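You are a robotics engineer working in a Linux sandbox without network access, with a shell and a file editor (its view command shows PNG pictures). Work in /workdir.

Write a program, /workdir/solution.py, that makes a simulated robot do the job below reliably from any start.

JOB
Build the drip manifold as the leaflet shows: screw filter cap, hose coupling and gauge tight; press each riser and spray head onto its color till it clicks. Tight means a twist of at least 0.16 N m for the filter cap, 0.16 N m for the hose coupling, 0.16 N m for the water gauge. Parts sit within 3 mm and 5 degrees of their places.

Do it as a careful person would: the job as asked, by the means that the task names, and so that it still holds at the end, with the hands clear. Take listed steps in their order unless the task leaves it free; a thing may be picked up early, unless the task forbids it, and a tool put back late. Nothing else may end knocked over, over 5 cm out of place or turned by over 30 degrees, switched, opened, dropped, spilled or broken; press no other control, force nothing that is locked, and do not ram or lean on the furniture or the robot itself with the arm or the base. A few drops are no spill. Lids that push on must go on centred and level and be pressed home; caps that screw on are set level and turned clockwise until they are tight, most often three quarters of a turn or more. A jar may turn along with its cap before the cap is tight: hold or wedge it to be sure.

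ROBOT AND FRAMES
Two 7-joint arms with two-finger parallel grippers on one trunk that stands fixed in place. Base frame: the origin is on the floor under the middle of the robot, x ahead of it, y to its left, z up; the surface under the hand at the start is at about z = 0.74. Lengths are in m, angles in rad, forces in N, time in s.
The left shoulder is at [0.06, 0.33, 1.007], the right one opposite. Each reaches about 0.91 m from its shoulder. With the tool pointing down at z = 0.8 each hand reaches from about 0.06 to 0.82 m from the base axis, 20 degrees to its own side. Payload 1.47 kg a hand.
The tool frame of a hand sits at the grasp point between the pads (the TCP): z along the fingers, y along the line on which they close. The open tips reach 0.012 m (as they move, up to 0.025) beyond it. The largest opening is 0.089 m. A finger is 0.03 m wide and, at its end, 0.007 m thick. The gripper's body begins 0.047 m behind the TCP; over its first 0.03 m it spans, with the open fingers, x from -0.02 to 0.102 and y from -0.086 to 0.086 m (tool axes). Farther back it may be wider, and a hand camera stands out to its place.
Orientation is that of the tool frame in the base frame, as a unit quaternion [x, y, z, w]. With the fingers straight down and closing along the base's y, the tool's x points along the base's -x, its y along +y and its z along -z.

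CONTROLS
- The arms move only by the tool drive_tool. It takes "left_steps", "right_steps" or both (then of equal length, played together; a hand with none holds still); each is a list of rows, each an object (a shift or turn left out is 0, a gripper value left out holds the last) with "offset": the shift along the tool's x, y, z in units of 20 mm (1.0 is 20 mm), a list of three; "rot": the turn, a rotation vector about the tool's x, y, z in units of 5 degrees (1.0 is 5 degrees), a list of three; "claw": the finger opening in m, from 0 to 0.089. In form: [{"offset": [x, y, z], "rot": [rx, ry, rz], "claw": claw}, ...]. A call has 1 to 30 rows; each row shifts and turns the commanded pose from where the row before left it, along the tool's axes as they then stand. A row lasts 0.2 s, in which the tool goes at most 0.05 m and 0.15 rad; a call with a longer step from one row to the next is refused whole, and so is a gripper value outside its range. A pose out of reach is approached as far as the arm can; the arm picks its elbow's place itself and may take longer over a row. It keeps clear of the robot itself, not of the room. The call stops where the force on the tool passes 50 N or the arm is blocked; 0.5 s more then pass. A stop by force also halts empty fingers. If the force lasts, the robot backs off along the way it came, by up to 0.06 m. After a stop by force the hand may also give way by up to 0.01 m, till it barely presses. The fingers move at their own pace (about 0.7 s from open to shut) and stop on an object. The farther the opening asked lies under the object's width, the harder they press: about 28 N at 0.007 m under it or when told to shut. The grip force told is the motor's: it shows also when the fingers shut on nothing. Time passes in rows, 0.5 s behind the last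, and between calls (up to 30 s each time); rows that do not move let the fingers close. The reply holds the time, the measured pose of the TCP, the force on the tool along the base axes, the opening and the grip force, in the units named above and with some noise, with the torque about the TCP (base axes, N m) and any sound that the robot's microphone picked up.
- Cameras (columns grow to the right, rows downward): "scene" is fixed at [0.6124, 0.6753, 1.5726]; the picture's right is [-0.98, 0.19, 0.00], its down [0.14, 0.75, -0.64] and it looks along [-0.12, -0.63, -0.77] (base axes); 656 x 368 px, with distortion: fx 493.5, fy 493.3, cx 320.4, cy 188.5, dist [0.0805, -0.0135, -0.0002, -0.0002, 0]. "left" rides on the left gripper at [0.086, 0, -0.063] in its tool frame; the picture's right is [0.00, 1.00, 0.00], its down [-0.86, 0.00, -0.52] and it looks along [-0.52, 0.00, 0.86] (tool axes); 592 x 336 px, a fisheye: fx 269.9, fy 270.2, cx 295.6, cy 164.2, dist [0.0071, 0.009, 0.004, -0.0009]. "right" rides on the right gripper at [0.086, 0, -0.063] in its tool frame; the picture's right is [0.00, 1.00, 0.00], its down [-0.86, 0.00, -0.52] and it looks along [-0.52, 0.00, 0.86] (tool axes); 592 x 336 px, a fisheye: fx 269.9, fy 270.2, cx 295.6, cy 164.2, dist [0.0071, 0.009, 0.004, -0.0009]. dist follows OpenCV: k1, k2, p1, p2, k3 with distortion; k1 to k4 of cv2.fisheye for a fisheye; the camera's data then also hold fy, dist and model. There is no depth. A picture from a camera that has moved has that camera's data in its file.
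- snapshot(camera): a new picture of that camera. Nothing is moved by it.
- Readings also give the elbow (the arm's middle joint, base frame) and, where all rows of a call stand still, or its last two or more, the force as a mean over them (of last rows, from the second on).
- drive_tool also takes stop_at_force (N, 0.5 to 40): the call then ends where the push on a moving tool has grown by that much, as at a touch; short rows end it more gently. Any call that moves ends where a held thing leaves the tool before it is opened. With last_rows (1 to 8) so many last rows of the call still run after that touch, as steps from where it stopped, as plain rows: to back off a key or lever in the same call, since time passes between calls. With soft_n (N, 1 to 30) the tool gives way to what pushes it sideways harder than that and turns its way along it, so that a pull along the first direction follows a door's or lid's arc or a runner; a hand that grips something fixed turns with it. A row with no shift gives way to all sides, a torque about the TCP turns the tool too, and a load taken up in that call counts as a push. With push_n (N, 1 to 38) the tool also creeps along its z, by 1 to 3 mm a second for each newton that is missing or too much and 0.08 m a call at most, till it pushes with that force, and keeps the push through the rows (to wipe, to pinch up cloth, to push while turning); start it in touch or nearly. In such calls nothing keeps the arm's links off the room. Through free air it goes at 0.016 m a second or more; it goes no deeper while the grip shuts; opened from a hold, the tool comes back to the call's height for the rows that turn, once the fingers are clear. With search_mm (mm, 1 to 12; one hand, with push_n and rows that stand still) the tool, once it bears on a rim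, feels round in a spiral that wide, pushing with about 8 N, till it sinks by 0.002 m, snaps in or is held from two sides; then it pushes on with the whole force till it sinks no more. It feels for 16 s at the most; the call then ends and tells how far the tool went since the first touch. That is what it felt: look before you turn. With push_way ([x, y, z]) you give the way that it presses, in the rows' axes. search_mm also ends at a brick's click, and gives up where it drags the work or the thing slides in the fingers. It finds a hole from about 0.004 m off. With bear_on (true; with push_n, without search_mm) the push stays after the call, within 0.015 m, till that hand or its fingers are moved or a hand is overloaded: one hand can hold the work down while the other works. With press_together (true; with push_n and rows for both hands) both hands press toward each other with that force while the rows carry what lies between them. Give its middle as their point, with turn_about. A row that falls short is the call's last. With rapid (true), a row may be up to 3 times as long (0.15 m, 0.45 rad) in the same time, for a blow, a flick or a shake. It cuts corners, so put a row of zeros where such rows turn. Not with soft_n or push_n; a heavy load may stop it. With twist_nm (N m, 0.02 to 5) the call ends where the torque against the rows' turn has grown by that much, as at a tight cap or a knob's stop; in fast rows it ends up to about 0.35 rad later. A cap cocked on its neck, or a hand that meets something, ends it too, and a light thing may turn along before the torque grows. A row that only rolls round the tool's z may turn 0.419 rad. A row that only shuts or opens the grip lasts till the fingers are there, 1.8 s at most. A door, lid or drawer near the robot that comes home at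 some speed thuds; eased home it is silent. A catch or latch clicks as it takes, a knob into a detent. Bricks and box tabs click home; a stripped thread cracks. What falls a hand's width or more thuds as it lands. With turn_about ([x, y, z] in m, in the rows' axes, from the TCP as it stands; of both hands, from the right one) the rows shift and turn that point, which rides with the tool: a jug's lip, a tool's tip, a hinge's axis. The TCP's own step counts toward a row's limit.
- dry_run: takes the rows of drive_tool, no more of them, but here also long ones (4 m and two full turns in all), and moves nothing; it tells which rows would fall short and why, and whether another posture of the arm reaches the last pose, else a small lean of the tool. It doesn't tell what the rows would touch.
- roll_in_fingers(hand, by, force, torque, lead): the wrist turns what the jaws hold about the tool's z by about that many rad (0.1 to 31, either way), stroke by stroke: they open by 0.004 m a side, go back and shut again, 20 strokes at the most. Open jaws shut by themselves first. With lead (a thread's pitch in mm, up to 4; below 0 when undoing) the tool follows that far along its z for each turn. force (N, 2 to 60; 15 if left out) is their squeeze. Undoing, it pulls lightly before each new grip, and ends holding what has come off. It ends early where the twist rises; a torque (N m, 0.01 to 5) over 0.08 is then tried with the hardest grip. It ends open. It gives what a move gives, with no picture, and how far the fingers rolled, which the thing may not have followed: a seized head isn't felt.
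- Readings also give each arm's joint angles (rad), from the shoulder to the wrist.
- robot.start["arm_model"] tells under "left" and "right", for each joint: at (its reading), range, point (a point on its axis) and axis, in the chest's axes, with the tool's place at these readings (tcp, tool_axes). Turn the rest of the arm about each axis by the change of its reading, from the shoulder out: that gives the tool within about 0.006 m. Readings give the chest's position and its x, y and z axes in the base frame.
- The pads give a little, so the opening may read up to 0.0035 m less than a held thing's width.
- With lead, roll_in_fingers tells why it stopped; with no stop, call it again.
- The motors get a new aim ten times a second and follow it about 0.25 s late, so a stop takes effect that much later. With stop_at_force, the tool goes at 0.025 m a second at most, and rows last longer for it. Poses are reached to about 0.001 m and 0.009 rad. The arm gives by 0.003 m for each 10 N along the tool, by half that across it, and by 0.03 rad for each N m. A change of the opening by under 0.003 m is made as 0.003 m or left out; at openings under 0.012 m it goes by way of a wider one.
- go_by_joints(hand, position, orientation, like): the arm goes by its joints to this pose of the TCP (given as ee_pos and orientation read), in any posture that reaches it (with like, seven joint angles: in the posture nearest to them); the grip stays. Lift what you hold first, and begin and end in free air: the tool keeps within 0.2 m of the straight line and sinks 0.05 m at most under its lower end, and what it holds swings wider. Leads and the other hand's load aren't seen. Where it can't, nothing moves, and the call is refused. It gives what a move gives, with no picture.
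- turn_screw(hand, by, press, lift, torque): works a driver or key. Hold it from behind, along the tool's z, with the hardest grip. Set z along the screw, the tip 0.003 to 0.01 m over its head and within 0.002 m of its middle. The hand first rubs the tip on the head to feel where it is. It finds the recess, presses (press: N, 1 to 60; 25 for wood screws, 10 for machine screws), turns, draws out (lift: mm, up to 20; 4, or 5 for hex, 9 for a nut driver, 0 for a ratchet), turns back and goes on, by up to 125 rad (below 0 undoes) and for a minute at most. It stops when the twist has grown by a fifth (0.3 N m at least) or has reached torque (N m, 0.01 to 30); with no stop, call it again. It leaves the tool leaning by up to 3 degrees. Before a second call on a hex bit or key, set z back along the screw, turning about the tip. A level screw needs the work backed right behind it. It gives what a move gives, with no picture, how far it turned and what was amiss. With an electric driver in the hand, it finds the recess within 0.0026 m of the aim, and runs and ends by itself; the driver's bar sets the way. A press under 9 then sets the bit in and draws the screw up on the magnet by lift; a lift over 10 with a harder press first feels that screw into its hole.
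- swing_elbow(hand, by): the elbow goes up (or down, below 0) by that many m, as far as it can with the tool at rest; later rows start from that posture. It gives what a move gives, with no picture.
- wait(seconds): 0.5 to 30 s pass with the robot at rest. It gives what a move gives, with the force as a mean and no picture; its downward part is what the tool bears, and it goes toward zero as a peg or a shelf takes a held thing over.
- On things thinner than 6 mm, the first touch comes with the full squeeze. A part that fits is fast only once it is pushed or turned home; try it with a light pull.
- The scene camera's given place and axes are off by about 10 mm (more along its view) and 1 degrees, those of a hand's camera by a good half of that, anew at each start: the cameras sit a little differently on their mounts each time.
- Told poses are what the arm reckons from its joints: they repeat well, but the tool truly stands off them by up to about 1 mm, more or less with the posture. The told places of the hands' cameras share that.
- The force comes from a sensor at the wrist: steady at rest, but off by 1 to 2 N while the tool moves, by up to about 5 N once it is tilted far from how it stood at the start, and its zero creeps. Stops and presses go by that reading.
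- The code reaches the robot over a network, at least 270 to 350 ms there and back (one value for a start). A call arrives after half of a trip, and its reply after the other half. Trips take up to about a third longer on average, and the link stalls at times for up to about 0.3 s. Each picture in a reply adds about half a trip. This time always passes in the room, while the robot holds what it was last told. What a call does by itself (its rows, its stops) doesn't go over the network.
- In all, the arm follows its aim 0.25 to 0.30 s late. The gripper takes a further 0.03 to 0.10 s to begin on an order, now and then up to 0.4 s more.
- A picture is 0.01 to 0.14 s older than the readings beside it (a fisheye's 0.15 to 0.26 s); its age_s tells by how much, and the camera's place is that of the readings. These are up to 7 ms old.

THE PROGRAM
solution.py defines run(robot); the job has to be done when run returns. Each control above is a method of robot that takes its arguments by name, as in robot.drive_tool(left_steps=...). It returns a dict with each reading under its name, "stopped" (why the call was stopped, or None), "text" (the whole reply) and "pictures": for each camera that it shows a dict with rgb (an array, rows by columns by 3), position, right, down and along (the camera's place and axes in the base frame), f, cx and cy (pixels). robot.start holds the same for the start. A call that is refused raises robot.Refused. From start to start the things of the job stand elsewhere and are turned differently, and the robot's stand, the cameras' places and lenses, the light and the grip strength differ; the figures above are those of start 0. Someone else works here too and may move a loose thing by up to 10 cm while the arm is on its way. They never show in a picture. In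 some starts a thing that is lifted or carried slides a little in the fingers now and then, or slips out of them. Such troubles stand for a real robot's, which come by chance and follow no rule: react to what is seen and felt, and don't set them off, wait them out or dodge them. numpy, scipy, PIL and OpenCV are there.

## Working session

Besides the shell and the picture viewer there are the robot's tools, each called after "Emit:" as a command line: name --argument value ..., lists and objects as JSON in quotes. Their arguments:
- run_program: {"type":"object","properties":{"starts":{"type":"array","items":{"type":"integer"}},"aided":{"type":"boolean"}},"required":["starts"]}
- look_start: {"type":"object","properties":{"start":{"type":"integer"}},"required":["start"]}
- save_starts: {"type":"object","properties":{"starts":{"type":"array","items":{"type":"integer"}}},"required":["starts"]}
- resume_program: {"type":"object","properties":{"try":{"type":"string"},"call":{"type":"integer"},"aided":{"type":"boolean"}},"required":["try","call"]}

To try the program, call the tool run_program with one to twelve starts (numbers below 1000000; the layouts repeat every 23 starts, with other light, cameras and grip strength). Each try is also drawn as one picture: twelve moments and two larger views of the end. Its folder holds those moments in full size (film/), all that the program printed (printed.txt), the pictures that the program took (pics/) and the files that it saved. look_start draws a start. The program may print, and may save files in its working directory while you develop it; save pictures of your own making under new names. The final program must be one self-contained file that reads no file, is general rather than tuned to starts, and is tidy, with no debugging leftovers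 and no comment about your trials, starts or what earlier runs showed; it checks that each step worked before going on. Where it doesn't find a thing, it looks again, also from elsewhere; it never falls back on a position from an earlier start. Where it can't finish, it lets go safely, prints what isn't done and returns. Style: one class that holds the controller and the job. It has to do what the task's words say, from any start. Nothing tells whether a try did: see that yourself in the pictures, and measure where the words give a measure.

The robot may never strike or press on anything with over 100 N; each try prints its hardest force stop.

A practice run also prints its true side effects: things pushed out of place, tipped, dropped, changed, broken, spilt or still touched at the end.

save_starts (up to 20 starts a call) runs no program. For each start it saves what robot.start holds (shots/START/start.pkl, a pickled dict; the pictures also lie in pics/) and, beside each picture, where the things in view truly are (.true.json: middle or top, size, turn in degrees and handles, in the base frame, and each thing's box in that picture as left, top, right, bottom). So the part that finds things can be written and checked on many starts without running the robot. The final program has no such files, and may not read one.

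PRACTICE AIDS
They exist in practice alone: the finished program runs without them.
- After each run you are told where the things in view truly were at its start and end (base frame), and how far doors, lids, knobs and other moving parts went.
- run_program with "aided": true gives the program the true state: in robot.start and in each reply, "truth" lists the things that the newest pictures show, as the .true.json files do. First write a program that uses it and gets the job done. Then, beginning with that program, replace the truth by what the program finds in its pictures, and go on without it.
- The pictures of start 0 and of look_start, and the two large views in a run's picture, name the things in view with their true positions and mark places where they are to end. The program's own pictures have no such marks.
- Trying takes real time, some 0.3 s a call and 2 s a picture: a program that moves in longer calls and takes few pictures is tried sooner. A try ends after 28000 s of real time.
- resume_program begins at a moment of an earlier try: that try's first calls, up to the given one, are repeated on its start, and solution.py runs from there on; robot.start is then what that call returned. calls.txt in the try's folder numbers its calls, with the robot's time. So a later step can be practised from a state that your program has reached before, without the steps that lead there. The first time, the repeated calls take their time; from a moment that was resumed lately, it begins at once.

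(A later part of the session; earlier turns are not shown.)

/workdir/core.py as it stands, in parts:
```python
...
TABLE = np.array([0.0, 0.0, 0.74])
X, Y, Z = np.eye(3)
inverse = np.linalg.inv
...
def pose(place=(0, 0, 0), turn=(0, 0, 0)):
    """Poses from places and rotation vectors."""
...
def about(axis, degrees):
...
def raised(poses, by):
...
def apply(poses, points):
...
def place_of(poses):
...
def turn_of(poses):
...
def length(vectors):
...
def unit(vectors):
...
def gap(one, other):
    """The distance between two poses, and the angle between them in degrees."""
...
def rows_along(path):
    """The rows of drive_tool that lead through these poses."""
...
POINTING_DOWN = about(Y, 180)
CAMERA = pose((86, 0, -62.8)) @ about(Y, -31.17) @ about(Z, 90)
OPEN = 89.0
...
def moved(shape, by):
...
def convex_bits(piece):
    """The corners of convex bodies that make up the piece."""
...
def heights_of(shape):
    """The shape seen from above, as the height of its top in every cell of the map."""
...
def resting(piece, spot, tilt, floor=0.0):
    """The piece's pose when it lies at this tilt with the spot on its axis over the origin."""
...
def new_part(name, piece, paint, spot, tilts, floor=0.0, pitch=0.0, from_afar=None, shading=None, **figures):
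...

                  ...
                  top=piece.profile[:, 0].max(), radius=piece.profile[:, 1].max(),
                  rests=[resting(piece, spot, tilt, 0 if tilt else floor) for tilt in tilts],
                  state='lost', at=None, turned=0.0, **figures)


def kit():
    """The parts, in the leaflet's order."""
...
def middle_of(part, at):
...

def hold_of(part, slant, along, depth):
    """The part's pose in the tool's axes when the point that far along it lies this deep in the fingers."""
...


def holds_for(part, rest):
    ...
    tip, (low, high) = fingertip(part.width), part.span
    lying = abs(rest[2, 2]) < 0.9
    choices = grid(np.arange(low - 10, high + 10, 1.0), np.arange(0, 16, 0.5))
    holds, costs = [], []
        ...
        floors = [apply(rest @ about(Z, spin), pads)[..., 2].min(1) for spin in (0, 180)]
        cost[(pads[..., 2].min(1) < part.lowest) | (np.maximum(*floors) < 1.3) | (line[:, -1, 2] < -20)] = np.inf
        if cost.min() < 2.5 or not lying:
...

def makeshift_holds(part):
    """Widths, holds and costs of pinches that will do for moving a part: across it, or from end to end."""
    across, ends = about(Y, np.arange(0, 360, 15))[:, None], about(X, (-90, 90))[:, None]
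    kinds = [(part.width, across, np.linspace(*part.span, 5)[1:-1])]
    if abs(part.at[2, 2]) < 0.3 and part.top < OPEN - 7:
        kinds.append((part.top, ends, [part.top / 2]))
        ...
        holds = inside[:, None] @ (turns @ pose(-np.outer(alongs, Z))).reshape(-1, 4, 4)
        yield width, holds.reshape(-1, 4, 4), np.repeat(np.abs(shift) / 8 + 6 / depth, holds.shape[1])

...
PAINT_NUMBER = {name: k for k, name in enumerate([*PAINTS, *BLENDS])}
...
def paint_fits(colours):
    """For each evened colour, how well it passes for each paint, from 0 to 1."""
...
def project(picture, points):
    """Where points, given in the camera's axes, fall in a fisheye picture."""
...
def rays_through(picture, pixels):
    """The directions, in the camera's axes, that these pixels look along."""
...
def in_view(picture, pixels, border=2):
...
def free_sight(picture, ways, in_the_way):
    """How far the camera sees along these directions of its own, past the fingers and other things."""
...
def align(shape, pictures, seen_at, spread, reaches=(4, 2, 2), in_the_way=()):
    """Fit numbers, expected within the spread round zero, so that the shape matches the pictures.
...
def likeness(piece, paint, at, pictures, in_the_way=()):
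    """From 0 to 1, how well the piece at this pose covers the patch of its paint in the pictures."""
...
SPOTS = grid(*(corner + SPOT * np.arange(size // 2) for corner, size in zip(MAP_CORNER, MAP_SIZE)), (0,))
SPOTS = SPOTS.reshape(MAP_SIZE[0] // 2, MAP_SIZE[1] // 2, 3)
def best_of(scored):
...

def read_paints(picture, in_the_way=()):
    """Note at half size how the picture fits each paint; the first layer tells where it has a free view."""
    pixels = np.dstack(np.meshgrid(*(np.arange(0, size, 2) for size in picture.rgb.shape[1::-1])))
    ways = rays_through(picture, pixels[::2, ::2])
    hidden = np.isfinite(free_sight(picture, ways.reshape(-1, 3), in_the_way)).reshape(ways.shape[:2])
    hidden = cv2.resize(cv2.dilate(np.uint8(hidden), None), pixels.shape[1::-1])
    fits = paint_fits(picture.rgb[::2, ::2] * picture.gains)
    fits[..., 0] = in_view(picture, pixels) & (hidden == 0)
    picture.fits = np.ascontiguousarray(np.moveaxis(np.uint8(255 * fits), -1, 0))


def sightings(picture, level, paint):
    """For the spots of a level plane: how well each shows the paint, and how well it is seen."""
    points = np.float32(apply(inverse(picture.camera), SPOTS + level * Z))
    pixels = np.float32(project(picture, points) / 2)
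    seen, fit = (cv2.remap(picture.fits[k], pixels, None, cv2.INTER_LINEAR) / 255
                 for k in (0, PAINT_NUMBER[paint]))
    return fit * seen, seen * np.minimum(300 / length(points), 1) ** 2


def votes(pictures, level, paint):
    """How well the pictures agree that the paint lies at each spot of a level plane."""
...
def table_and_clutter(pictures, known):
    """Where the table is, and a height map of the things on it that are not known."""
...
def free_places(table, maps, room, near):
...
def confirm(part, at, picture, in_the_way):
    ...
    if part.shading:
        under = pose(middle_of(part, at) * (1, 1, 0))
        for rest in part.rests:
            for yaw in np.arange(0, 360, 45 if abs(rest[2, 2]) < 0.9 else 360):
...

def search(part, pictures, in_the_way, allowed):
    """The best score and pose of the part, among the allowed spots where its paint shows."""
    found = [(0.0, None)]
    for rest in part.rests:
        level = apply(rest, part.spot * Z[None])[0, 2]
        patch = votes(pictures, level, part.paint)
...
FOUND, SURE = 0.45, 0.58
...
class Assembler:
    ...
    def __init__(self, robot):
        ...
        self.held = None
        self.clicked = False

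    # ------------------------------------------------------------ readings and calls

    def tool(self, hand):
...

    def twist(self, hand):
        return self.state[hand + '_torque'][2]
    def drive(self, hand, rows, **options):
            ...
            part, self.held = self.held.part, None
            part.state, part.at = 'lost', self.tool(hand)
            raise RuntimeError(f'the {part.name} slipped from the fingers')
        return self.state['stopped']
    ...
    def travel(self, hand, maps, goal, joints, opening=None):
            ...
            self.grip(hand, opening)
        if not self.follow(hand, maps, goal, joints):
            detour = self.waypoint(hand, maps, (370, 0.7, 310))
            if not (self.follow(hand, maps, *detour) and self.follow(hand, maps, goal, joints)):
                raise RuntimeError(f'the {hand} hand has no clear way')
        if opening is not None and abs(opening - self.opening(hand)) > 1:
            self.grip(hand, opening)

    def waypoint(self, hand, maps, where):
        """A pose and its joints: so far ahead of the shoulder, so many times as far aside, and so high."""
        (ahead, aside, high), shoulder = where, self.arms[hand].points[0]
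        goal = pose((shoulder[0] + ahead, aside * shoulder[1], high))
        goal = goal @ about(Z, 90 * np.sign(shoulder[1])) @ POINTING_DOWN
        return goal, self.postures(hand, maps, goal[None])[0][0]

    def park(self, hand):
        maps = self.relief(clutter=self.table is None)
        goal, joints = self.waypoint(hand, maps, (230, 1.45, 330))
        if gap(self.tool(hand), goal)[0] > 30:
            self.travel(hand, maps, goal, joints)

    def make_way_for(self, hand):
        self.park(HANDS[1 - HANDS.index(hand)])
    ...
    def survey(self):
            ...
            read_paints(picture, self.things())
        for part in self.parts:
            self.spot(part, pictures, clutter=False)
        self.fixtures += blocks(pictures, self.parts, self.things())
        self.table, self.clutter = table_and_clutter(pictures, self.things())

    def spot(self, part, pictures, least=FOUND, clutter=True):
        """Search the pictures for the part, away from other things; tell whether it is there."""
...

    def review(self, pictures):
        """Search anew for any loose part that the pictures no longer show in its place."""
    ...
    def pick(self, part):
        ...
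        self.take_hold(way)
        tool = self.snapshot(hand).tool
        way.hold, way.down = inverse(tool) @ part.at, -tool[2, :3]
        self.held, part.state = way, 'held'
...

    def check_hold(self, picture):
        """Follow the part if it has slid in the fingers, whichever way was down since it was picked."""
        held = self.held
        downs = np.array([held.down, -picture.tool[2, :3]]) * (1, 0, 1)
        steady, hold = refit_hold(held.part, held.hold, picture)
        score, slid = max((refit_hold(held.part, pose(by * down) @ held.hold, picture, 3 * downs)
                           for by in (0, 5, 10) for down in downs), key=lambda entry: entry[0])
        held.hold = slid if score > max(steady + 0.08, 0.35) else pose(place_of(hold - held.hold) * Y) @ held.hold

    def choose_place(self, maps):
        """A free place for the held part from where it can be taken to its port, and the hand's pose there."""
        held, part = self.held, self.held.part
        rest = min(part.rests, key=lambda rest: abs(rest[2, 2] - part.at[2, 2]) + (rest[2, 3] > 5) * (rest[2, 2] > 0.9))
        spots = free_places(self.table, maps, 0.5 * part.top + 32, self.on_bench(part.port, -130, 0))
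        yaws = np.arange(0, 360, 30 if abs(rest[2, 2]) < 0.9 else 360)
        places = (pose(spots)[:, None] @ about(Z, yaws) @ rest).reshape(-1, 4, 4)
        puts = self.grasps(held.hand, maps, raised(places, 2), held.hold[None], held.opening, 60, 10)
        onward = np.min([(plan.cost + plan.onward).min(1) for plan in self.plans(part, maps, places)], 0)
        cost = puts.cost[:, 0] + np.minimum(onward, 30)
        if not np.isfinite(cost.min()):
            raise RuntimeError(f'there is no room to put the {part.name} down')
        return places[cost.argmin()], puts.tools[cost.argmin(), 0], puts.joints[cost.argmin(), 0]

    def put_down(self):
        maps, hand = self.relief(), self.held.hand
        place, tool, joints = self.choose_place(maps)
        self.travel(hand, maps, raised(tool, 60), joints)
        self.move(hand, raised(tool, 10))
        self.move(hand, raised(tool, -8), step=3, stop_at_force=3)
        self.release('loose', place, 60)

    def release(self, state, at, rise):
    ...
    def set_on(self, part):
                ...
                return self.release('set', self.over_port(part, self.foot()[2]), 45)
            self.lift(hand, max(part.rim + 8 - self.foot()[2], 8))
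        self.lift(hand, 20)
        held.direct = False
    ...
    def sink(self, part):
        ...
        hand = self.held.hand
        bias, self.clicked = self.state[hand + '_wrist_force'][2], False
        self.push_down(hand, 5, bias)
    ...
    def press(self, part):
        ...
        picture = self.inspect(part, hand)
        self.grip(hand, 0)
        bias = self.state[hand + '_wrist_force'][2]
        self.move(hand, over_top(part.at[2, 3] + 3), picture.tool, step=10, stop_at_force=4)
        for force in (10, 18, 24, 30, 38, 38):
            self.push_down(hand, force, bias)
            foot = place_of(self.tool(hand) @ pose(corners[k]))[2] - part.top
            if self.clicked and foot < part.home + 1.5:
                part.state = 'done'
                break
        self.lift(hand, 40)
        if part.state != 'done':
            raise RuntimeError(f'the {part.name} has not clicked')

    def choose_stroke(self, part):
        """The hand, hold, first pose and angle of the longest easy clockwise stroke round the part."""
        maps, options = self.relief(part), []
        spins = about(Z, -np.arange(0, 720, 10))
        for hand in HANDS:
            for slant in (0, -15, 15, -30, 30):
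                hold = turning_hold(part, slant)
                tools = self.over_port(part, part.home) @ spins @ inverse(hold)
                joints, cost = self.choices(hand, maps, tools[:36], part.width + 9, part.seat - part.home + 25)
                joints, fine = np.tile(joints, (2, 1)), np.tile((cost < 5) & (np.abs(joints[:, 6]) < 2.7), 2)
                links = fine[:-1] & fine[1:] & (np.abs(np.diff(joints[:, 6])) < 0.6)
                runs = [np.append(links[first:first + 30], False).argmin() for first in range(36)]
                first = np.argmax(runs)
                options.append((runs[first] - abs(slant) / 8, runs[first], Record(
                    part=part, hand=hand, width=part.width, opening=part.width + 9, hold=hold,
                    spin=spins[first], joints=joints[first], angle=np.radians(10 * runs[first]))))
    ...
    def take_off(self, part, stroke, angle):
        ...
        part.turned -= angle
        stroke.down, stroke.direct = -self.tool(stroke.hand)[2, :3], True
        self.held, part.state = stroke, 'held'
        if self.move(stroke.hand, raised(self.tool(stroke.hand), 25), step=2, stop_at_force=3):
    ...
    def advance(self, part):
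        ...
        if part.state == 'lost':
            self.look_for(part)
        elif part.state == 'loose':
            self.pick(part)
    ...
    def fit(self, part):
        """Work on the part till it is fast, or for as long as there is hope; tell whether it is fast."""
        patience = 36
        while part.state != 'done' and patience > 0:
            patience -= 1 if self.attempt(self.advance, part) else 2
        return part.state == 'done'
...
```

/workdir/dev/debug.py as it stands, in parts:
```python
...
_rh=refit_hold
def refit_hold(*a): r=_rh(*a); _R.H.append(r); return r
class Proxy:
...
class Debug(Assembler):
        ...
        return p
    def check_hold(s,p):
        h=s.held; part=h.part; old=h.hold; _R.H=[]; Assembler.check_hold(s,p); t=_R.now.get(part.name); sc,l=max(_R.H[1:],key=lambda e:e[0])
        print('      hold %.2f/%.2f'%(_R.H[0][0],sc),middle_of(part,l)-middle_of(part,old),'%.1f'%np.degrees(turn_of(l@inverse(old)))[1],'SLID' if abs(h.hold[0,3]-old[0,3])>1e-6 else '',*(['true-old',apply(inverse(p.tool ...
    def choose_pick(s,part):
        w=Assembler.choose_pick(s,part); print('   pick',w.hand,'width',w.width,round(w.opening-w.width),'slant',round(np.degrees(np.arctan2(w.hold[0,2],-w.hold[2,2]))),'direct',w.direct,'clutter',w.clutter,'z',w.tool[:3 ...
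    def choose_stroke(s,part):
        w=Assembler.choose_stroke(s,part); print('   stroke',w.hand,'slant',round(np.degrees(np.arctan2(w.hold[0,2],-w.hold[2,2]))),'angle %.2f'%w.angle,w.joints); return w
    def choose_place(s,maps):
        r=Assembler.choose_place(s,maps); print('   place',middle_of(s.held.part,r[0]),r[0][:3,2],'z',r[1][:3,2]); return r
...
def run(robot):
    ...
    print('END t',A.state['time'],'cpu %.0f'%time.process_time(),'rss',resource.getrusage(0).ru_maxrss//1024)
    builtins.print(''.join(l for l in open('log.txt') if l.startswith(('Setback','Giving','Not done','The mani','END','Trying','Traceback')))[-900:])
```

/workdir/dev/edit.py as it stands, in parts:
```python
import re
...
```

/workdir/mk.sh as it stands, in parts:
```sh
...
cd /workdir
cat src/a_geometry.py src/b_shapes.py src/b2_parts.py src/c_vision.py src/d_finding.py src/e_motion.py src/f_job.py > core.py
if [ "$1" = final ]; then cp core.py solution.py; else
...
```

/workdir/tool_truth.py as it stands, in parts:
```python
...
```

Emit:
resume_program --try "022_start52" --call 519 --aided true

```text
start 52: the program ran to its end; ended at 925 s after 3 calls; force stops 0; side effects: wj dr head yellow is still touched; picture: runs/024_start52/film.png
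truly, at the start (base frame, m): drip manifold middle [0.632, -0.035, 0.78], turned -90.0 degrees; filter screen middle [0.581, 0.256, 0.763], turned -107.0 degrees; filter cap middle [0.758, 0.28, 0.754], turned -127.0 degrees; hose coupling middle [0.419, 0.031, 0.753], turned -23.0 degrees; water gauge middle [0.525, 0.065, 0.759], turned -76.0 degrees; red riser middle [0.48, -0.205, 0.748], turned 166.0 degrees; red spray head middle [0.472, -0.021, 0.748], turned -146.0 degrees; yellow riser middle [0.647, -0.313, 0.787], turned -92.0 degrees; yellow spray head middle [0.438, -0.221, 0.748], turned 91.0 degrees; green riser middle [0.485, -0.309, 0.795], turned -92.0 degrees; green spray head middle [0.522, -0.125, 0.748], turned -39.0 degrees; blue riser middle [0.593, -0.312, 0.802], turned -92.0 degrees; blue spray head middle [0.749, -0.349, 0.748], turned 154.0 degrees; gauge block middle [0.49, 0.052, 0.748], turned -62.0 degrees; riser block middle [0.566, -0.311, 0.749], turned -92.0 degrees
truly, at the end (base frame, m): drip manifold middle [0.629, -0.033, 0.78], turned -91.0 degrees; filter cap middle [0.63, 0.052, 0.824], turned -126.0 degrees; hose coupling middle [0.631, 0.117, 0.822], turned 173.0 degrees; water gauge middle [0.63, -0.018, 0.813], turned -20.0 degrees; red riser middle [0.629, -0.073, 0.823], turned -176.0 degrees; red spray head middle [0.629, -0.073, 0.858], turned 179.0 degrees; yellow riser middle [0.629, -0.11, 0.831], turned -45.0 degrees; yellow spray head middle [0.629, -0.109, 0.906], turned -135.0 degrees; green riser middle [0.628, -0.147, 0.838], turned -62.0 degrees; green spray head middle [0.522, -0.125, 0.748], turned -39.0 degrees; blue riser middle [0.628, -0.184, 0.846], turned -91.0 degrees; blue spray head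 middle [0.749, -0.349, 0.748], turned 154.0 degrees; manifold leaflet middle [0.794, -0.029, 0.873], turned -89.0 degrees; gauge block middle [0.49, 0.052, 0.748], turned -62.0 degrees; riser block middle [0.565, -0.311, 0.749], turned -92.0 degrees
918.8 [ 468. -209.   83.] w 16.8 (array([-4.86,  0.4 , 18.92]), 94) down [-0.08  0.    1.  ]
924.9 [ 610. -109.  163.] w 16.8 (array([-4.16, -0.13, 19.21]), 4) down [1.   0.   0.09]
END t 924.9 cpu 0 rss 97
```

```bash
cd /workdir && grep -n -m1 -B12 "right hand has no clear way" runs/022_start50/log.txt | sed -E 's/ +/ /g; s/ T \[[^]]*\]//' | cut -c1-420; n=$(grep "^== yellow spray head held" runs/022_start46/log.txt | sed -n 2p | awk '{print $7}'); W=140 ./lg 022_start46 558 $((n+3)) | grep -v refit | grep -v "^5.. [lr] [0-9]* t.* q" | head -50
```

```text
880-814 snapshot right TRUE man [676. -88.] -89.0 TRUE part [ 114. -71. -732.] -93.0 94
881- search red spray head 0.47 (array([ 90.27, 479.5 , 8.3 ]), array([ 0.14, -0.99, 0. ]))
882- search red spray head 0.47 (array([ 90.27, 479.5 , 8.3 ]), array([ 0.14, -0.99, 0. ]))
883-== red spray head loose call 814 t 1578.1 cpu 89
884- pick right width 16.6 11 slant -65 direct True clutter True z [-0.06 0.42 -0.91] [ 1.5 1.19 0.03 0.72 0.08 0.81 -0.25]
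885-815 dry_run right hand would fall short: row 12, 13, 14, 15, 16, 17, 18, 19, 20, 21, 22, 23, 24, 25, 26, 27, 28, 29, 30 (row 12: joint 1 at its end (1 is at the shoulder); short by 0.02 m and 0.017 rad; no clear posture reaches the last pose from here)
886-816 dry_run right hand would fall short: row 12, 13, 14, 15, 16, 17, 18, 19, 20, 21, 22, 23, 24, 25, 26, 27, 28, 29, 30 (row 12: joint 1 at its end (1 is at the shoulder); short by 0.02 m and 0.017 rad; no clear posture reaches the last pose from here)
887-817 dry_run right hand would fall short: row 12, 13, 14, 15, 16, 17, 18, 19, 20, 21, 22, 23, 24, 25, 26, 27, 28, 29, 30 (row 12: joint 1 at its end (1 is at the shoulder); short by 0.056 m and 0.052 rad; no clear posture reaches the last pose from here)
888-819 r 16 t 1585.6 [ 430.3 -231.2 310.6] F [ 0. -0.1 0.1] w 27.9 q [ 2.59 0.43 -2.48 2.12 0.27 1.38 -1.56] 
889-820 dry_run right hand would fall short: row 28, 29, 30 (row 28: the arm would meet the other arm; short by 0.009 m and 0.0 rad; no clear posture reaches the last pose from here)
890-821 dry_run right hand would fall short: row 28, 29, 30 (row 28: the arm would meet the other arm; short by 0.009 m and 0.0 rad; no clear posture reaches the last pose from here)
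891-822 dry_run right hand would fall short: row 27, 28, 29, 30 (row 27: the arm would meet the other arm; short by 0.01 m and 0.0 rad; no clear posture reaches the last pose from here)
892:Setback: the right hand has no clear way.
558 l 4 t 1087.8 [649.6 -31.6 169.] F [0.4 0.9 0.4] w 0.0
== yellow spray head loose call 558 t 1087.8 cpu 21
 pick right width 16.6 11 slant 90 direct True clutter True z [0. 0. -1.] [0.72 1.08 0. 0.77 -0. 1.29 -0.52]
563 r 1 t 1102.3 [591.7 139.6 92.6] F [0.5 0.4 0.5] w 28.0
564 TRUE man [681. -11.] -135.0 TRUE part [591. 138. 8.] -113.0 90
 confirm 0.75 [591.72 137.88 8.3] moved [-2.15 -5.61 0.] axis [-0.37 -0.93 0.] -0.999
565 r 2 t 1104.3 [591.7 139.6 92.6] F [0.4 0.5 0.5] w 28.0
== yellow spray head loose call 565 t 1104.3 cpu 22
 pick left width 16.6 11 slant -100 direct True clutter True z [-0.06 -0.16 -0.98] [0.55 0.5 -0.31 1.78 0.4 0.93 1.22]
570 l 1 t 1119.3 [593.2 142.4 94.7] F [0.2 1.1 0.2] w 28.0
571 TRUE man [681. -11.] -135.0 TRUE part [591. 138. 8.] -113.0 90
 confirm 0.79 [591.94 137.76 8.3] moved [0.22 -0.12 -0.] axis [-0.37 -0.93 0.] 1.0
572 l 6 {'saf': 5} t 1122.8 [592.7 141. 53.4] F [0.1 1.2 0.2] w 28.0
573 TRUE man [681. -11.] -135.0 TRUE part [591. 138. 8.] -113.0 90
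 confirm 0.75 [592.1 138.07 8.3] moved [0.16 0.31 -0.] axis [-0.38 -0.92 0.] 1.0
574 l 4 {'saf': 5} t 1125.6 [593. 141.2 29.4] F [0.3 1.1 0.4] w 28.0
575 l 1 t 1127.0 [593.1 141.2 29.7] F [0.4 1. 0.5] w 16.8
576 TRUE man [681. -11.] -135.0 TRUE part [591. 138. 9.] 179.0 90
577 l 4 t 1129.3 [592.9 141.6 85.1] F [0.3 1.1 0.2] w 16.8
== yellow spray head held call 577 t 1129.3 cpu 22
580 TRUE man [681. -11.] -135.0 TRUE part [626. -63. 166.] 155.0 2
 hold 0.38/0.57 [-3.33 0.3 -0.3] 0.3 SLID true-old [-1.17 -0.23 -2.85] tilt 0 2
581 l 4 {'saf': 4} t 1138.5 [612.5 -52.2 139.9] F [0.8 2.2 2.4] w 16.4
582 TRUE man [681. -11.] -135.0 TRUE part [626. -65. 144.] 155.0 2
 hold 0.55/0.55 [-0.58 0.07 0.54] 0.2 true-old [1.97 -0.16 -2.51] tilt 0 2
583 l 2 {'saf': 4} t 1140.6 [612.7 -51.3 137.9] F [0.9 2.2 2.5] w 16.4
584 l 6 {'push_n': 7.5} t 1142.8 [613.9 -53.1 135.7] F [1.9 1.8 7.2] w 16.4
 foot [0.04 1.61 1.98] tilt 0.7
585 l 6 {'push_n': 12.5} t 1144.9 [614. -52.8 134.6] F [1.8 1.9 11.5] w 16.4
 foot [-0.22 1.49 1.02] tilt 1.1
586 l 2 t 1146.3 [613.3 -51.9 135.6] F [3.1 0.5 2.4] w 16.4
587 TRUE man [681. -11.] -135.0 TRUE part [626. -65. 140.] 155.0 2
 hold 0.43/0.47 [4.47 0.13 -3.22] -0.1 true-old [0.9 -0.89 -2.38] tilt 0 2
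588 l 2 {'saf': 4} t 1148.3 [612.3 -50.3 138.8] F [0.9 2.3 2.5] w 16.4
589 l 6 {'push_n': 7.5} t 1150.5 [613.9 -52.5 135.8] F [1.7 1.5 7.3] w 16.4
 foot [-0.3 2.36 2.07] tilt 0.6
590 l 6 {'push_n': 12.5} t 1152.8 [613.9 -52.5 134.6] F [0.3 2.3 12.1] w 16.4
 foot [-0.27 2.38 1.02] tilt 1.0
591 l 2 t 1154.1 [613.5 -52. 135.1] F [3. 0.3 2.] w 16.4
592 TRUE man [681. -10.] -135.0 TRUE part [626. -65. 139.] 155.0 2
 hold 0.48/0.49 [2.36 0. -1.66] -0.1 true-old [1.75 -0.9 -2.61] tilt 0 2
593 l 2 {'saf': 4} t 1156.3 [609.9 -50.4 139.1] F [0.9 2.2 2.6] w 16.4
594 l 6 {'push_n': 7.6} t 1158.4 [610.2 -50.8 137.8] F [1. 2.4 7.1] w 16.4
 foot [1.1 -1.41 4.16] tilt 0.8
595 l 2 t 1159.7 [609.9 -50.3 141.8] F [0.8 2.2 2.4] w 16.4
596 TRUE man [681. -10.] -135.0 TRUE part [623. -63. 146.] 155.0 2
 hold 0.59/0.58 [0.17 0.02 -0.19] 0.3 true-old [1.76 -0.63 -2.38] tilt 0 2
597 l 2 {'saf': 4} t 1162.0 [613.1 -50.1 138.5] F [0.8 2.1 2.5] w 16.4
598 l 6 {'push_n': 7.5} t 1164.2 [613.7 -52.2 135.7] F [0.5 1.7 7.2] w 16.4
 foot [-0.11 1.68 2.02] tilt 0.6
```

```bash
cd /workdir && grep -c "fall short" runs/02[12]*/log.txt | sed 's/runs.//; s/.log.txt//' | tr '\n' ' '; echo; grep -h "fall short" runs/02[12]*/log.txt | sed -E 's/^[0-9]+ dry_run (left|right) hand would fall short: row [0-9, ]*\(row [0-9]+: //; s/short by.*rad//' | cut -c1-150| sort | uniq -c; for f in runs/02[12]*/log.txt; do grep -oE "q \[ *-?[0-9.]+ +-?[0-9.]+ +-?[0-9.]+" $f | tr -d 'q[' | awk -v f=$f '{a=$3<0?-$3:$3; if(a>1.3)n++; if(a>m)m=a} END{printf "%s %d/%d %.1f; ",substr(f,10,7),n,NR,m}'; done; echo; grep -h -E "blocked" runs/02[12]*/log.txt | cut -c1-100
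```

```text
021_start0:0 021_start1:0 021_start2:0 021_start3:0 022_start46:0 022_start47:0 022_start50:18 022_start51:0 022_start52:0 022_start53:0 
      3 joint 1 at its end (1 is at the shoulder); ; no clear posture reaches the last pose from here)
     15 the arm would meet the other arm; ; no clear posture reaches the last pose from here)
start0/ 0/106 1.1; start1/ 0/50 1.1; start2/ 0/75 1.1; start3/ 1/65 1.3; start46 0/123 0.9; start47 36/231 2.6; start50 65/226 2.9; start51 15/195 1.4; start52 0/201 1.2; start53 0/83 0.9; 
547 l 6 {'push_n': 38.0} t 1067.4 [650.7 -45.8 155.6] F [-1.1  1.2  3.4] T [-0.12  0.09 -0.01] w 0.0
399 r 6 {'push_n': 37.2} t 742.4 [652.1  86.4 152.1] F [-1.1 -0.8  1. ] T [ 0.12 -0.05  0.04] w 0.0 
```

```bash
cd /workdir && cat > dev/holdset.py <<'EOF'
# HS: list of (run, call, part, picture, hold, true offset, grip picture) for the first picture over the port of each pick
import re
def holdset(*prefixes):
    K={p.name:p for p in kit()}
    for f in sorted(sum((glob.glob('runs/'+p+'*/log.txt') for p in prefixes),[])):
        run=f.split('/')[1]; first=False; last=grip=None
        for l in open(f):
            if ' snapshot ' in l: last=int(l.split()[0])
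            if l.startswith('==') and ' loose ' in l: first=True
            if l.startswith('==') and ' held ' in l and first: grip=last
            if l.startswith('      hold') and first:
                first=False; v=[np.array(x.split(),float) for x in re.findall(r'\[([^\]]*)\]',l)]
                p=snap(run,last); name,hold=p.meta['held']
                if len(v)>1: yield Record(run=run,call=last,part=K[name],picture=p,hold=hold,true=v[1],grip=snap(run,grip),tilt=l.split('tilt')[1].strip())
EOF
cat > dev/t1.py <<'EOF'
exec(open('dev/state.py').read()); exec(open('dev/holdset.py').read())
def free(part,hold,picture):
    middle=apply(hold,np.mean(part.span)*Z[None])[0]; cam=inverse(picture.tool)@picture.camera
    ray=unit(middle-place_of(cam)); across=unit(np.cross(Y,ray)); ways=np.array([3*across,1.0*Y,0.3*ray])
    def held(n): return pose(middle+n[...,1:]@ways,n[...,:1]*Y)@pose(-middle)@hold
    n,score=align([part.piece],[picture],lambda n,_:inverse(cam)@held(n),[.015,1,1,1],(8,4,2,2))
    h=held(n); return np.sqrt(score*likeness(part.piece,part.paint,picture.tool@h,[picture])),h,across
R={}; ims=[]
for c in holdset('021','022'):
    ends=np.array([0*Z,c.part.top*Z])
    s,h,u=free(c.part,c.hold,c.picture); s0,h0,_=free(c.part,c.hold,c.grip)
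    d=(apply(h,ends)-apply(c.hold,ends))@u; d0=(apply(h0,ends)-apply(c.hold,ends))@u
    row=[s,s0,*d,*d0,c.true@u,h[1,3]-c.hold[1,3],c.true[1]]
    R.setdefault(c.part.name.split()[-1] if 'red r' not in c.part.name else 'red',[]).append(row)
    if np.abs(d).max()>1.3 or abs(c.true@u)>1.5 or s<.45: print(c.run[4:],c.call,c.part.name,np.array(row),c.tilt); ims.append(draw(c.picture,[c.part.piece],c.picture.tool@h,size=160))
for k,v in R.items(): v=np.array(v); print(k,len(v),'\n  mean',v.mean(0),'\n  std ',v.std(0))
cv2.imwrite('v/a.png',np.hstack([cv2.resize(i,(160,160)) for i in ims[:9]]))
EOF
./py dev/t1.py
```

```text
start0 335 water gauge [ 0.35  0.59 -0.13  0.04  0.09  0.05  0.18 -0.61 -0.97] 0 0
start2 220 water gauge [ 0.39  0.66 -0.33 -0.15 -0.55 -0.26  0.69  0.48  0.53] 0 0
start3 200 water gauge [ 0.41  0.47 -0.72 -0.36 -0.69 -0.37  0.35  0.66 -0.08] 0 0
start3 260 red riser [ 0.58  0.57  0.53  0.47 -0.02  0.21  2.09 -0.   -0.37] 1 2
start46 347 water gauge [ 0.38  0.58 -0.18 -0.05 -0.26 -0.09  0.42 -0.48 -0.05] 0 0
start46 580 yellow spray head [ 0.54  0.67 -2.6  -2.48 -0.15 -0.06 -2.84  0.36 -0.23] 0 2
start50 59 filter screen [ 0.67  0.79 -0.02 -0.08 -0.18 -0.06 -1.63 -0.24 -0.77] 0 0
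start50 152 hose coupling [ 0.67  0.61  1.02  1.81  0.8   0.05  3.76  0.33 -0.88] 0 4
start50 273 red riser [ 0.63  0.59  0.01 -0.15  0.03 -0.16  1.89 -0.68  0.28] 0 1
start51 201 water gauge [ 0.4   0.66 -0.28 -0.04 -0.13  0.12  0.47  0.72 -0.06] 0 0
start52 199 water gauge [0.32 0.59 0.12 0.19 0.03 0.14 0.46 1.37 0.85] 0 1
screen 10 
  mean [ 0.77  0.79  0.08  0.08 -0.03  0.08 -0.07  0.18  0.15] 
  std  [0.05 0.04 0.19 0.22 0.2  0.2  0.7  0.47 0.57]
cap 10 
  mean [ 0.57  0.58  0.2   0.16  0.11  0.09  0.34  0.17 -0.09] 
  std  [0.04 0.09 0.26 0.27 0.19 0.18 0.78 0.42 0.74]
coupling 10 
  mean [ 0.69  0.62  0.28  0.07  0.28 -0.05  0.8   0.11 -0.14] 
  std  [0.08 0.04 0.37 0.61 0.33 0.23 1.12 0.31 0.5 ]
gauge 10 
  mean [ 0.42  0.56 -0.33 -0.12 -0.31 -0.1   0.3   0.3   0.09] 
  std  [0.07 0.07 0.26 0.16 0.27 0.18 0.27 0.65 0.71]
red 9 
  mean [ 0.59  0.58 -0.01 -0.22  0.1  -0.16  0.87  0.35  0.  ] 
  std  [0.03 0.02 0.42 0.35 0.28 0.17 0.62 0.5  0.54]
riser 24 
  mean [ 0.61  0.6   0.11 -0.22  0.    0.04 -0.43  0.17 -0.18] 
  std  [0.06 0.08 0.25 0.32 0.27 0.31 0.35 0.39 0.69]
head 18 
  mean [ 0.63  0.65 -0.17 -0.18  0.02  0.01 -0.48  0.26  0.03] 
  std  [0.08 0.09 0.65 0.62 0.26 0.24 0.91 0.45 0.49]
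```

```bash
cd /workdir && cat > /tmp/p.py <<'EOF'
exec(open('/workdir/dev/edit.py').read())
between('d_finding','def read_paints(','def votes(','''def read_paints(picture, in_the_way=()):
    """Note at half size how the picture fits each paint, and how far its view is free."""
    pixels = np.dstack(np.meshgrid(*(np.arange(0, size, 2) for size in picture.rgb.shape[1::-1])))
    ways = rays_through(picture, pixels[::2, ::2])
    depth = np.minimum(free_sight(picture, ways.reshape(-1, 3), in_the_way), 9000).reshape(ways.shape[:2])
    depth = cv2.resize(cv2.erode(np.float32(depth), None), pixels.shape[1::-1], interpolation=cv2.INTER_NEAREST)
    picture.depth = depth * in_view(picture, pixels)
    fits = paint_fits(picture.rgb[::2, ::2] * picture.gains)
    picture.fits = np.ascontiguousarray(np.moveaxis(np.uint8(255 * fits), -1, 0))


def sightings(picture, level, paint):
    """For the spots of a level plane: how well each shows the paint, and how well it is seen."""
    points = np.float32(apply(inverse(picture.camera), SPOTS + level * Z))
    pixels, distance = np.float32(project(picture, points) / 2), length(points)
    seen = cv2.remap(picture.depth, pixels, None, cv2.INTER_NEAREST) > distance
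    fit = cv2.remap(picture.fits[PAINT_NUMBER[paint]], pixels, None, cv2.INTER_LINEAR) / 255
    return fit * seen, seen * np.minimum(300 / distance, 1) ** 2


''')
sub('d_finding','''def search(part, pictures, in_the_way, allowed):
    """The best score and pose of the part, among the allowed spots where its paint shows."""
    found = [(0.0, None)]
    for rest in part.rests:
''','''def search(part, pictures, in_the_way, allowed, floor=0):
    """The best score and pose of the part on this floor, among the allowed spots where its paint shows."""
    found = [(0.0, None)]
    for rest in raised(part.rests, floor):
''')
sub('d_finding','''        under = pose(middle_of(part, at) * (1, 1, 0))
''','''        under = pose(middle_of(part, at) * (1, 1, 0) + floor_under(part, at) * Z)
''')
sub('b2_parts','''def hold_of(''','''def floor_under(part, at):
    return apply(at, convex_bits(part.piece).reshape(-1, 3))[:, 2].min()


def hold_of(''')
sub('b2_parts','''rests=[resting(piece, spot, tilt, 0 if tilt else floor) for tilt in tilts],''','''rests=np.array([resting(piece, spot, tilt, 0 if tilt else floor) for tilt in tilts]),''')
sub('b2_parts','''(np.maximum(*floors) < 1.3)''','''(np.maximum(*floors) < floor + 1.3)''')
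sub('b2_parts','''    lying = abs(rest[2, 2]) < 0.9
''','''    lying, floor = abs(rest[2, 2]) < 0.9, floor_under(part, rest)
''')
between('d_finding','def refit_hold(',None,'''def refit_hold(part, hold, picture, ways):
    """The score and hold of the part between the fingers, which may have turned a little and gone about these ways."""
    middle = apply(hold, np.mean(part.span) * Z[None])[0]

    def held(numbers):
        return pose(middle + numbers[..., 1:] @ ways, numbers[..., :1] * Y) @ pose(-middle) @ hold

    numbers, score = align([part.piece], [picture], lambda n, _: inverse(picture.camera) @ picture.tool @ held(n),
                           (0.015, 1, 1, 1), (8, 4, 2, 2))
    hold = held(numbers)
    return np.sqrt(score * likeness(part.piece, part.paint, picture.tool @ hold, [picture])), hold
''')
between('f_job','    def check_hold(','    def choose_place(','''    def check_hold(self, picture):
        """Follow the part if it has slid; the camera sees that only across its line of sight."""
        part, hold = self.held.part, self.held.hold
        sight = unit(middle_of(part, hold) - place_of(CAMERA))
        across, ends = np.cross(Y, sight), np.outer((0, part.top), Z)
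        ways = np.array([3 * across, Y, 0.3 * sight])
        score, seen = refit_hold(part, hold, picture, ways)
        for by in (-8, 8, 14):
            other_score, other = refit_hold(part, pose(by * Z) @ hold, picture, ways)
            if other_score > max(score + 0.15, FOUND):
                score, seen = other_score, other
        if score > 0.3 and np.abs((apply(seen, ends) - apply(hold, ends)) @ across).max() > 1.3:
            slide = (middle_of(part, seen) - middle_of(part, hold)) @ across / across[2]
            ways = np.diag((0.3 if part.top < 50 else 2, 1, 3))
            self.held.hold = refit_hold(part, pose(slide * Z) @ hold, picture, ways)[1]
        else:
            self.held.hold = pose((middle_of(part, seen) - middle_of(part, hold)) * Y * (score > 0.3)) @ hold

''')
sub('f_job','''way.hold, way.down = inverse(tool) @ part.at, -tool[2, :3]''','''way.hold = inverse(tool) @ part.at''')
sub('f_job','''        tool = self.snapshot(hand).tool
        way.hold = inverse(tool) @ part.at''','''        way.hold = inverse(self.snapshot(hand).tool) @ part.at''')
sub('f_job','''        stroke.down, stroke.direct = -self.tool(stroke.hand)[2, :3], True
''','')
sub('f_job','''opening=part.width + 9, hold=hold,''','''opening=part.width + 9, hold=hold, direct=True,''')
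between('f_job','    def choose_place(','    def put_down(','''    def choose_place(self, maps):
        """Where to put the held part so that it can be taken to its port; the hand's pose and joints there."""
        held, part = self.held, self.held.part
        spots = pose(free_places(self.table, maps, 0.5 * part.top + 32, self.on_bench(part.port, -130, 0)))
        groups, options = [part.at[None]], []
        for rest in part.rests:
            yaws = np.arange(0, 360, 30 if abs(rest[2, 2]) < 0.9 else 360)
            if len(spots) and floor_under(part, rest) < 1 and rest[2, 2] > -0.9:
                groups.append((spots[:, None] @ about(Z, yaws) @ rest).reshape(-1, 4, 4))
        for places in groups:
            puts = [self.grasps(held.hand, maps, raised(places, drop), held.hold[None], held.opening, 60, 10)
                    for drop in (2, 9)]
            if any(np.isfinite(put.cost).any() for put in puts):
                onward = np.min([(plan.cost + plan.onward).min(1) for plan in self.plans(part, maps, places)], 0)
                for put, extra in zip(puts, (0, 10)):
                    cost = put.cost[:, 0] + np.minimum(onward, 30) + extra + 20 * (places is groups[0])
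                    options += zip(-cost, places, put.tools[:, 0], put.joints[:, 0])
        if not options:
            raise RuntimeError(f'there is no room to put the {part.name} down')
        return best_of(options)[1:]

''')
sub('f_job','''        self.move(hand, raised(tool, -8), step=3, stop_at_force=3)
        self.release('loose', place, 60)
''','''        self.move(hand, raised(tool, -10), step=3, stop_at_force=3)
        self.release('loose', place, 60)

    def empty(self, hand, part):
        """Open the hand just above a free place, in case the part is caught in it."""
        maps = self.relief()
        spots = free_places(self.table, maps, 90, self.on_bench(0, -110, 0))
        way = self.grasps(hand, maps, pose(spots + 30 * Z), POINTING_DOWN[None], OPEN, 60)
        if not np.isfinite(way.cost).any():
            raise RuntimeError(f'there is no room to empty the {hand} hand')
        k = way.cost.argmin()
        self.make_way_for(hand)
        self.travel(hand, maps, raised(way.tools[k, 0], 60), way.joints[k, 0])
        self.move(hand, way.tools[k, 0], step=5, stop_at_force=3)
        self.grip(hand, OPEN)
        self.lift(hand, 60)
        part.at = pose(spots[k])

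    def find_again(self, part):
        """Find a lost part; one that slipped may also have lodged between the fingers."""
        hand, self.fumbled = self.fumbled, None
        if hand:
            self.lift(hand, 40)
            if self.opening(hand) < 2 and self.look_for(part):
                return
            self.empty(hand, part)
        if not self.look_for(part):
            raise RuntimeError(f'the {part.name} is nowhere to be seen')
''')
sub('f_job','''            self.look_for(part)
        elif''','''            self.find_again(part)
        elif''')
sub('e_motion','''            part.state, part.at = 'lost', self.tool(hand)
''','''            part.state, part.at, self.fumbled = 'lost', self.tool(hand), hand
''')
sub('e_motion','''        self.clicked = False

''','''        self.fumbled = None
        self.clicked = False
        self.looks = 0

''')
between('e_motion','    def spot(','    def review(','''    def spot(self, part, pictures, least=FOUND):
        """Search the pictures for the part, on the table or else on the board; tell whether it is there."""
        others = self.things(part)
        ground = heights_of(others)[::2, ::2]
        near_table = cv2.dilate(np.uint8(self.table), np.ones((9, 9))) > 0
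        score, at = search(part, pictures, others, (ground < 20) & near_table)
        if score < SURE:
            score, at = best_of([(score, at), search(part, pictures, others, (16 < ground) & (ground < 20), 18)])
        if score > least:
            part.state, part.at = 'loose', at
        return score > least

    def look_for(self, part):
        """Look for a lost part, first round where it last was, then all over the bench; tell if it is found."""
        targets = [self.on_bench(x, y, 130) for x, y in [(0, 0), *LOOKOUTS['left'], *LOOKOUTS['right']]]
        if part.at is not None:
            last = place_of(part.at) * (1, 1, 0) + 130 * Z
            targets = [last, last] + sorted(targets, key=lambda target: length(target - last))
        pictures = []
        for target in targets:
            hand, self.looks = self.nearest_hand(target), self.looks + 1
            for picture in self.view(hand, target, 190, (20 + self.looks * 97 % 200) * (1 if hand == 'left' else -1)):
                read_paints(picture, moved(self.assembly(), self.manifold) + self.fixtures)
                pictures.append(picture)
                if self.spot(part, pictures, SURE):
                    self.review(pictures)
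                    return True
        return self.spot(part, pictures)

''')
sub('e_motion','''        for part in self.parts:
            self.spot(part, pictures, clutter=False)
''','''        self.table = table_and_clutter(pictures, self.things())[0]
        for part in self.parts:
            self.spot(part, pictures)
''')
sub('e_motion','''        self.table, self.clutter = table_and_clutter(pictures, self.things())
''','''        self.clutter = table_and_clutter(pictures, self.things())[1]
''')
between('e_motion','        if not self.follow(hand, maps, goal, joints):','    def make_way_for(','''        if not self.follow(hand, maps, goal, joints):
            self.park(hand)
            if not self.follow(hand, maps, goal, joints):
                raise RuntimeError(f'the {hand} hand has no clear way')
        if opening is not None and abs(opening - self.opening(hand)) > 1:
            self.grip(hand, opening)

    def park(self, hand):
        """Take the hand out to its own side, and undo any twist that its shoulder has gathered."""
        shoulder, maps = self.arms[hand].points[0], self.relief(clutter=self.table is None)
        goal = pose((shoulder[0] + 230, 1.45 * shoulder[1], 330)) @ about(Z, 90 * np.sign(shoulder[1])) @ POINTING_DOWN
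        joints = self.postures(hand, maps, goal[None])[0][0]
        if gap(self.tool(hand), goal)[0] > 30 and not self.follow(hand, maps, goal, joints):
            raise RuntimeError(f'the {hand} hand has no clear way aside')
        if abs(self.state[hand + '_joint angles'][2]) > 1.6:
            self.state = self.robot.go_by_joints(
                hand=hand, position=(place_of(goal) / 1000 + TABLE).tolist(),
                orientation=Rotation.from_matrix(goal[:3, :3]).as_quat().tolist(), like=joints.tolist())

''')
sub('f_job','''            self.lift(hand, max(part.rim + 8 - self.foot()[2], 8))
''','''            self.lift(hand, max(part.rim - self.foot()[2], 0) + 20)
''')
between('f_job','''        self.grip(hand, 0)
        bias = self.state''','    def choose_stroke(','''        self.grip(hand, 0)
        idle = self.force(hand)
        self.move(hand, over_top(part.at[2, 3] + 3), picture.tool, step=10, stop_at_force=4)
        depth = self.bear_down(hand, idle, over_top(part.home + 1.5)[2, 3])
        if self.clicked and self.tool(hand)[2, 3] < over_top(part.home + 1.5)[2, 3]:
            part.state = 'done'
        self.lift(hand, 35 + depth)
        if part.state != 'done':
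            raise RuntimeError(f'the {part.name} has not clicked')

    def bear_down(self, hand, idle, level):
        """Press in small steps till it has clicked below the level; tell how far the hand's aim went down.

        The arm bends under the load, so its aim is steered against any sideways drift or force.
        """
        start, aim, load = self.tool(hand), np.zeros(3), 0
        while load < 42 and aim[2] > -50 and not (self.clicked and self.tool(hand)[2, 3] < level):
            step = 3 if load < 28 else 1.5
            stray = place_of(self.tool(hand) - start) - 0.25 * (self.force(hand) - idle) * (load > 2)
            aside = (aim - 0.8 * stray) * (1 + step / max(-aim[2], 9) * (load > 2))
            last, aim = aim, np.append(aside[:2], aim[2] - step)
            if self.drive(hand, rows_along(pose([last, aim]) @ start) + [{}]):
                break
            load = (self.force(hand) - idle)[2]
        return -aim[2]

''')
sub('e_motion','''    def twist(self, hand):''','''    def force(self, hand):
        return np.array(self.state[hand + '_wrist_force'])

    def twist(self, hand):''')
sub('f_job','''self.state[hand + '_wrist_force'][2], False''','''self.force(hand)[2], False''')
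sub('b2_parts','''        yield width, holds.reshape(-1, 4, 4), np.repeat(np.abs(shift) / 8 + 6 / depth, holds.shape[1])''','''        askew = 20 * np.abs(holds[..., 2, 2] - 0.7) * (part.at[2, 2] < -0.9)
        yield width, holds.reshape(-1, 4, 4), ((np.abs(shift) / 8 + 6 / depth)[:, None] + askew).ravel()''')
sub('b2_parts','''across it, or from end to end."""''','''across it, or from end to end.

    A part that stands on its head is best taken askew, so that it can be laid on its side.
    """''')
sub('f_job','''        patience = 36
        while part.state != 'done' and patience > 0:
            patience -= 1 if self.attempt(self.advance, part) else 2''','''        patience = 45
        while part.state != 'done' and patience > 0:
            patience -= 1 if self.attempt(self.advance, part) else 4''')
EOF
python3 /tmp/p.py && python3 - <<'EOF'
s=open('/workdir/dev/debug.py').read()
i=s.index('    def check_hold'); j=s.index('    def choose_pick')
s=s[:i]+'''    def check_hold(s,p):
        h=s.held; part=h.part; old=h.hold; _R.H=[]; Assembler.check_hold(s,p); t=_R.now.get(part.name)
        print('      hold',np.array([e[0] for e in _R.H]),middle_of(part,h.hold)-middle_of(part,old),'%.1f'%np.degrees(turn_of(h.hold@inverse(old)))[1],'SLID' if len(_R.H)>4 else '',*(['true-old',apply(inverse(p.tool),_c(t)[None])[0]-middle_of(part,old),'tilt %.0f'%np.degrees(np.arccos(min(1,(p.tool@old)[2,2]))),t['tilt']] if t else []))
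'''+s[j:]
s=s.replace("[-900:])","[-500:])")
open('/workdir/dev/debug.py','w').write(s)
EOF
./mk.sh; cat > dev/t1.py <<'EOF'
exec(open('dev/state.py').read())
# depth-aware search: riser back in its block (47), head on the board (51)
for r,n in (('022_start47','yellow riser'),('022_start51','red spray head')):
    calls=[int(l.split()[-5]) for l in open(rundir(r)+'/log.txt') if l.startswith('== '+n+' lost')]
    A=load(r,calls[-3]); p=A.P[n]; S=[c for c in sorted(int(f.split('_')[-1][:-4]) for f in glob.glob(rundir(r)+'/snap_*.pkl')) if calls[-3]<c<=calls[-2]]; P=[]
    for c in S[:4]:
        q=snap(r,c); read_paints(q,moved(A.assembly(),A.manifold)+A.fixtures); P.append(q); t=time.process_time()
        ok=A.spot(p,P); print(n,c,ok,ok and (middle_of(p,p.at),p.at[:3,2],settle(p,p.at,P,A.things(p))[0]),time.process_time()-t)
    if ok:
        try: w=A.choose_pick(p); print(w.hand,w.width,w.direct,w.tool[:3,2])
        except RuntimeError as e: print(e)
EOF
./py dev/t1.py
```

```text
1665 core.py
yellow riser 697 True (array([ 653.97, -331.84,   47.5 ]), array([0., 0., 1.]), np.float64(0.5979288948776301)) 0.1630576199999999
yellow riser 700 True (array([ 653.93, -332.09,   47.5 ]), array([0., 0., 1.]), np.float64(0.6188786152617004)) 0.21604659000000004
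yellow riser 703 True (array([ 653.91, -331.85,   47.5 ]), array([0., 0., 1.]), np.float64(0.5630272268399531)) 0.4298049500000001
yellow riser 706 True (array([ 653.9 , -331.89,   47.5 ]), array([0., 0., 1.]), np.float64(0.5887377842496749)) 0.47846014000000014
right 12.5 True [ 0.  0. -1.]
red spray head 741 False False 0.08202463000000026
red spray head 744 False False 0.12849738000000022
red spray head 747 True (array([664.88,  59.48,  28.4 ]), array([0., 0., 1.]), np.float64(0.7098973497842381)) 0.42199821999999987
red spray head 750 True (array([664.88,  59.48,  28.4 ]), array([0., 0., 1.]), np.float64(0.6952317383542063)) 0.48466942999999985
left 16.6 False [-0.  0. -1.]
```

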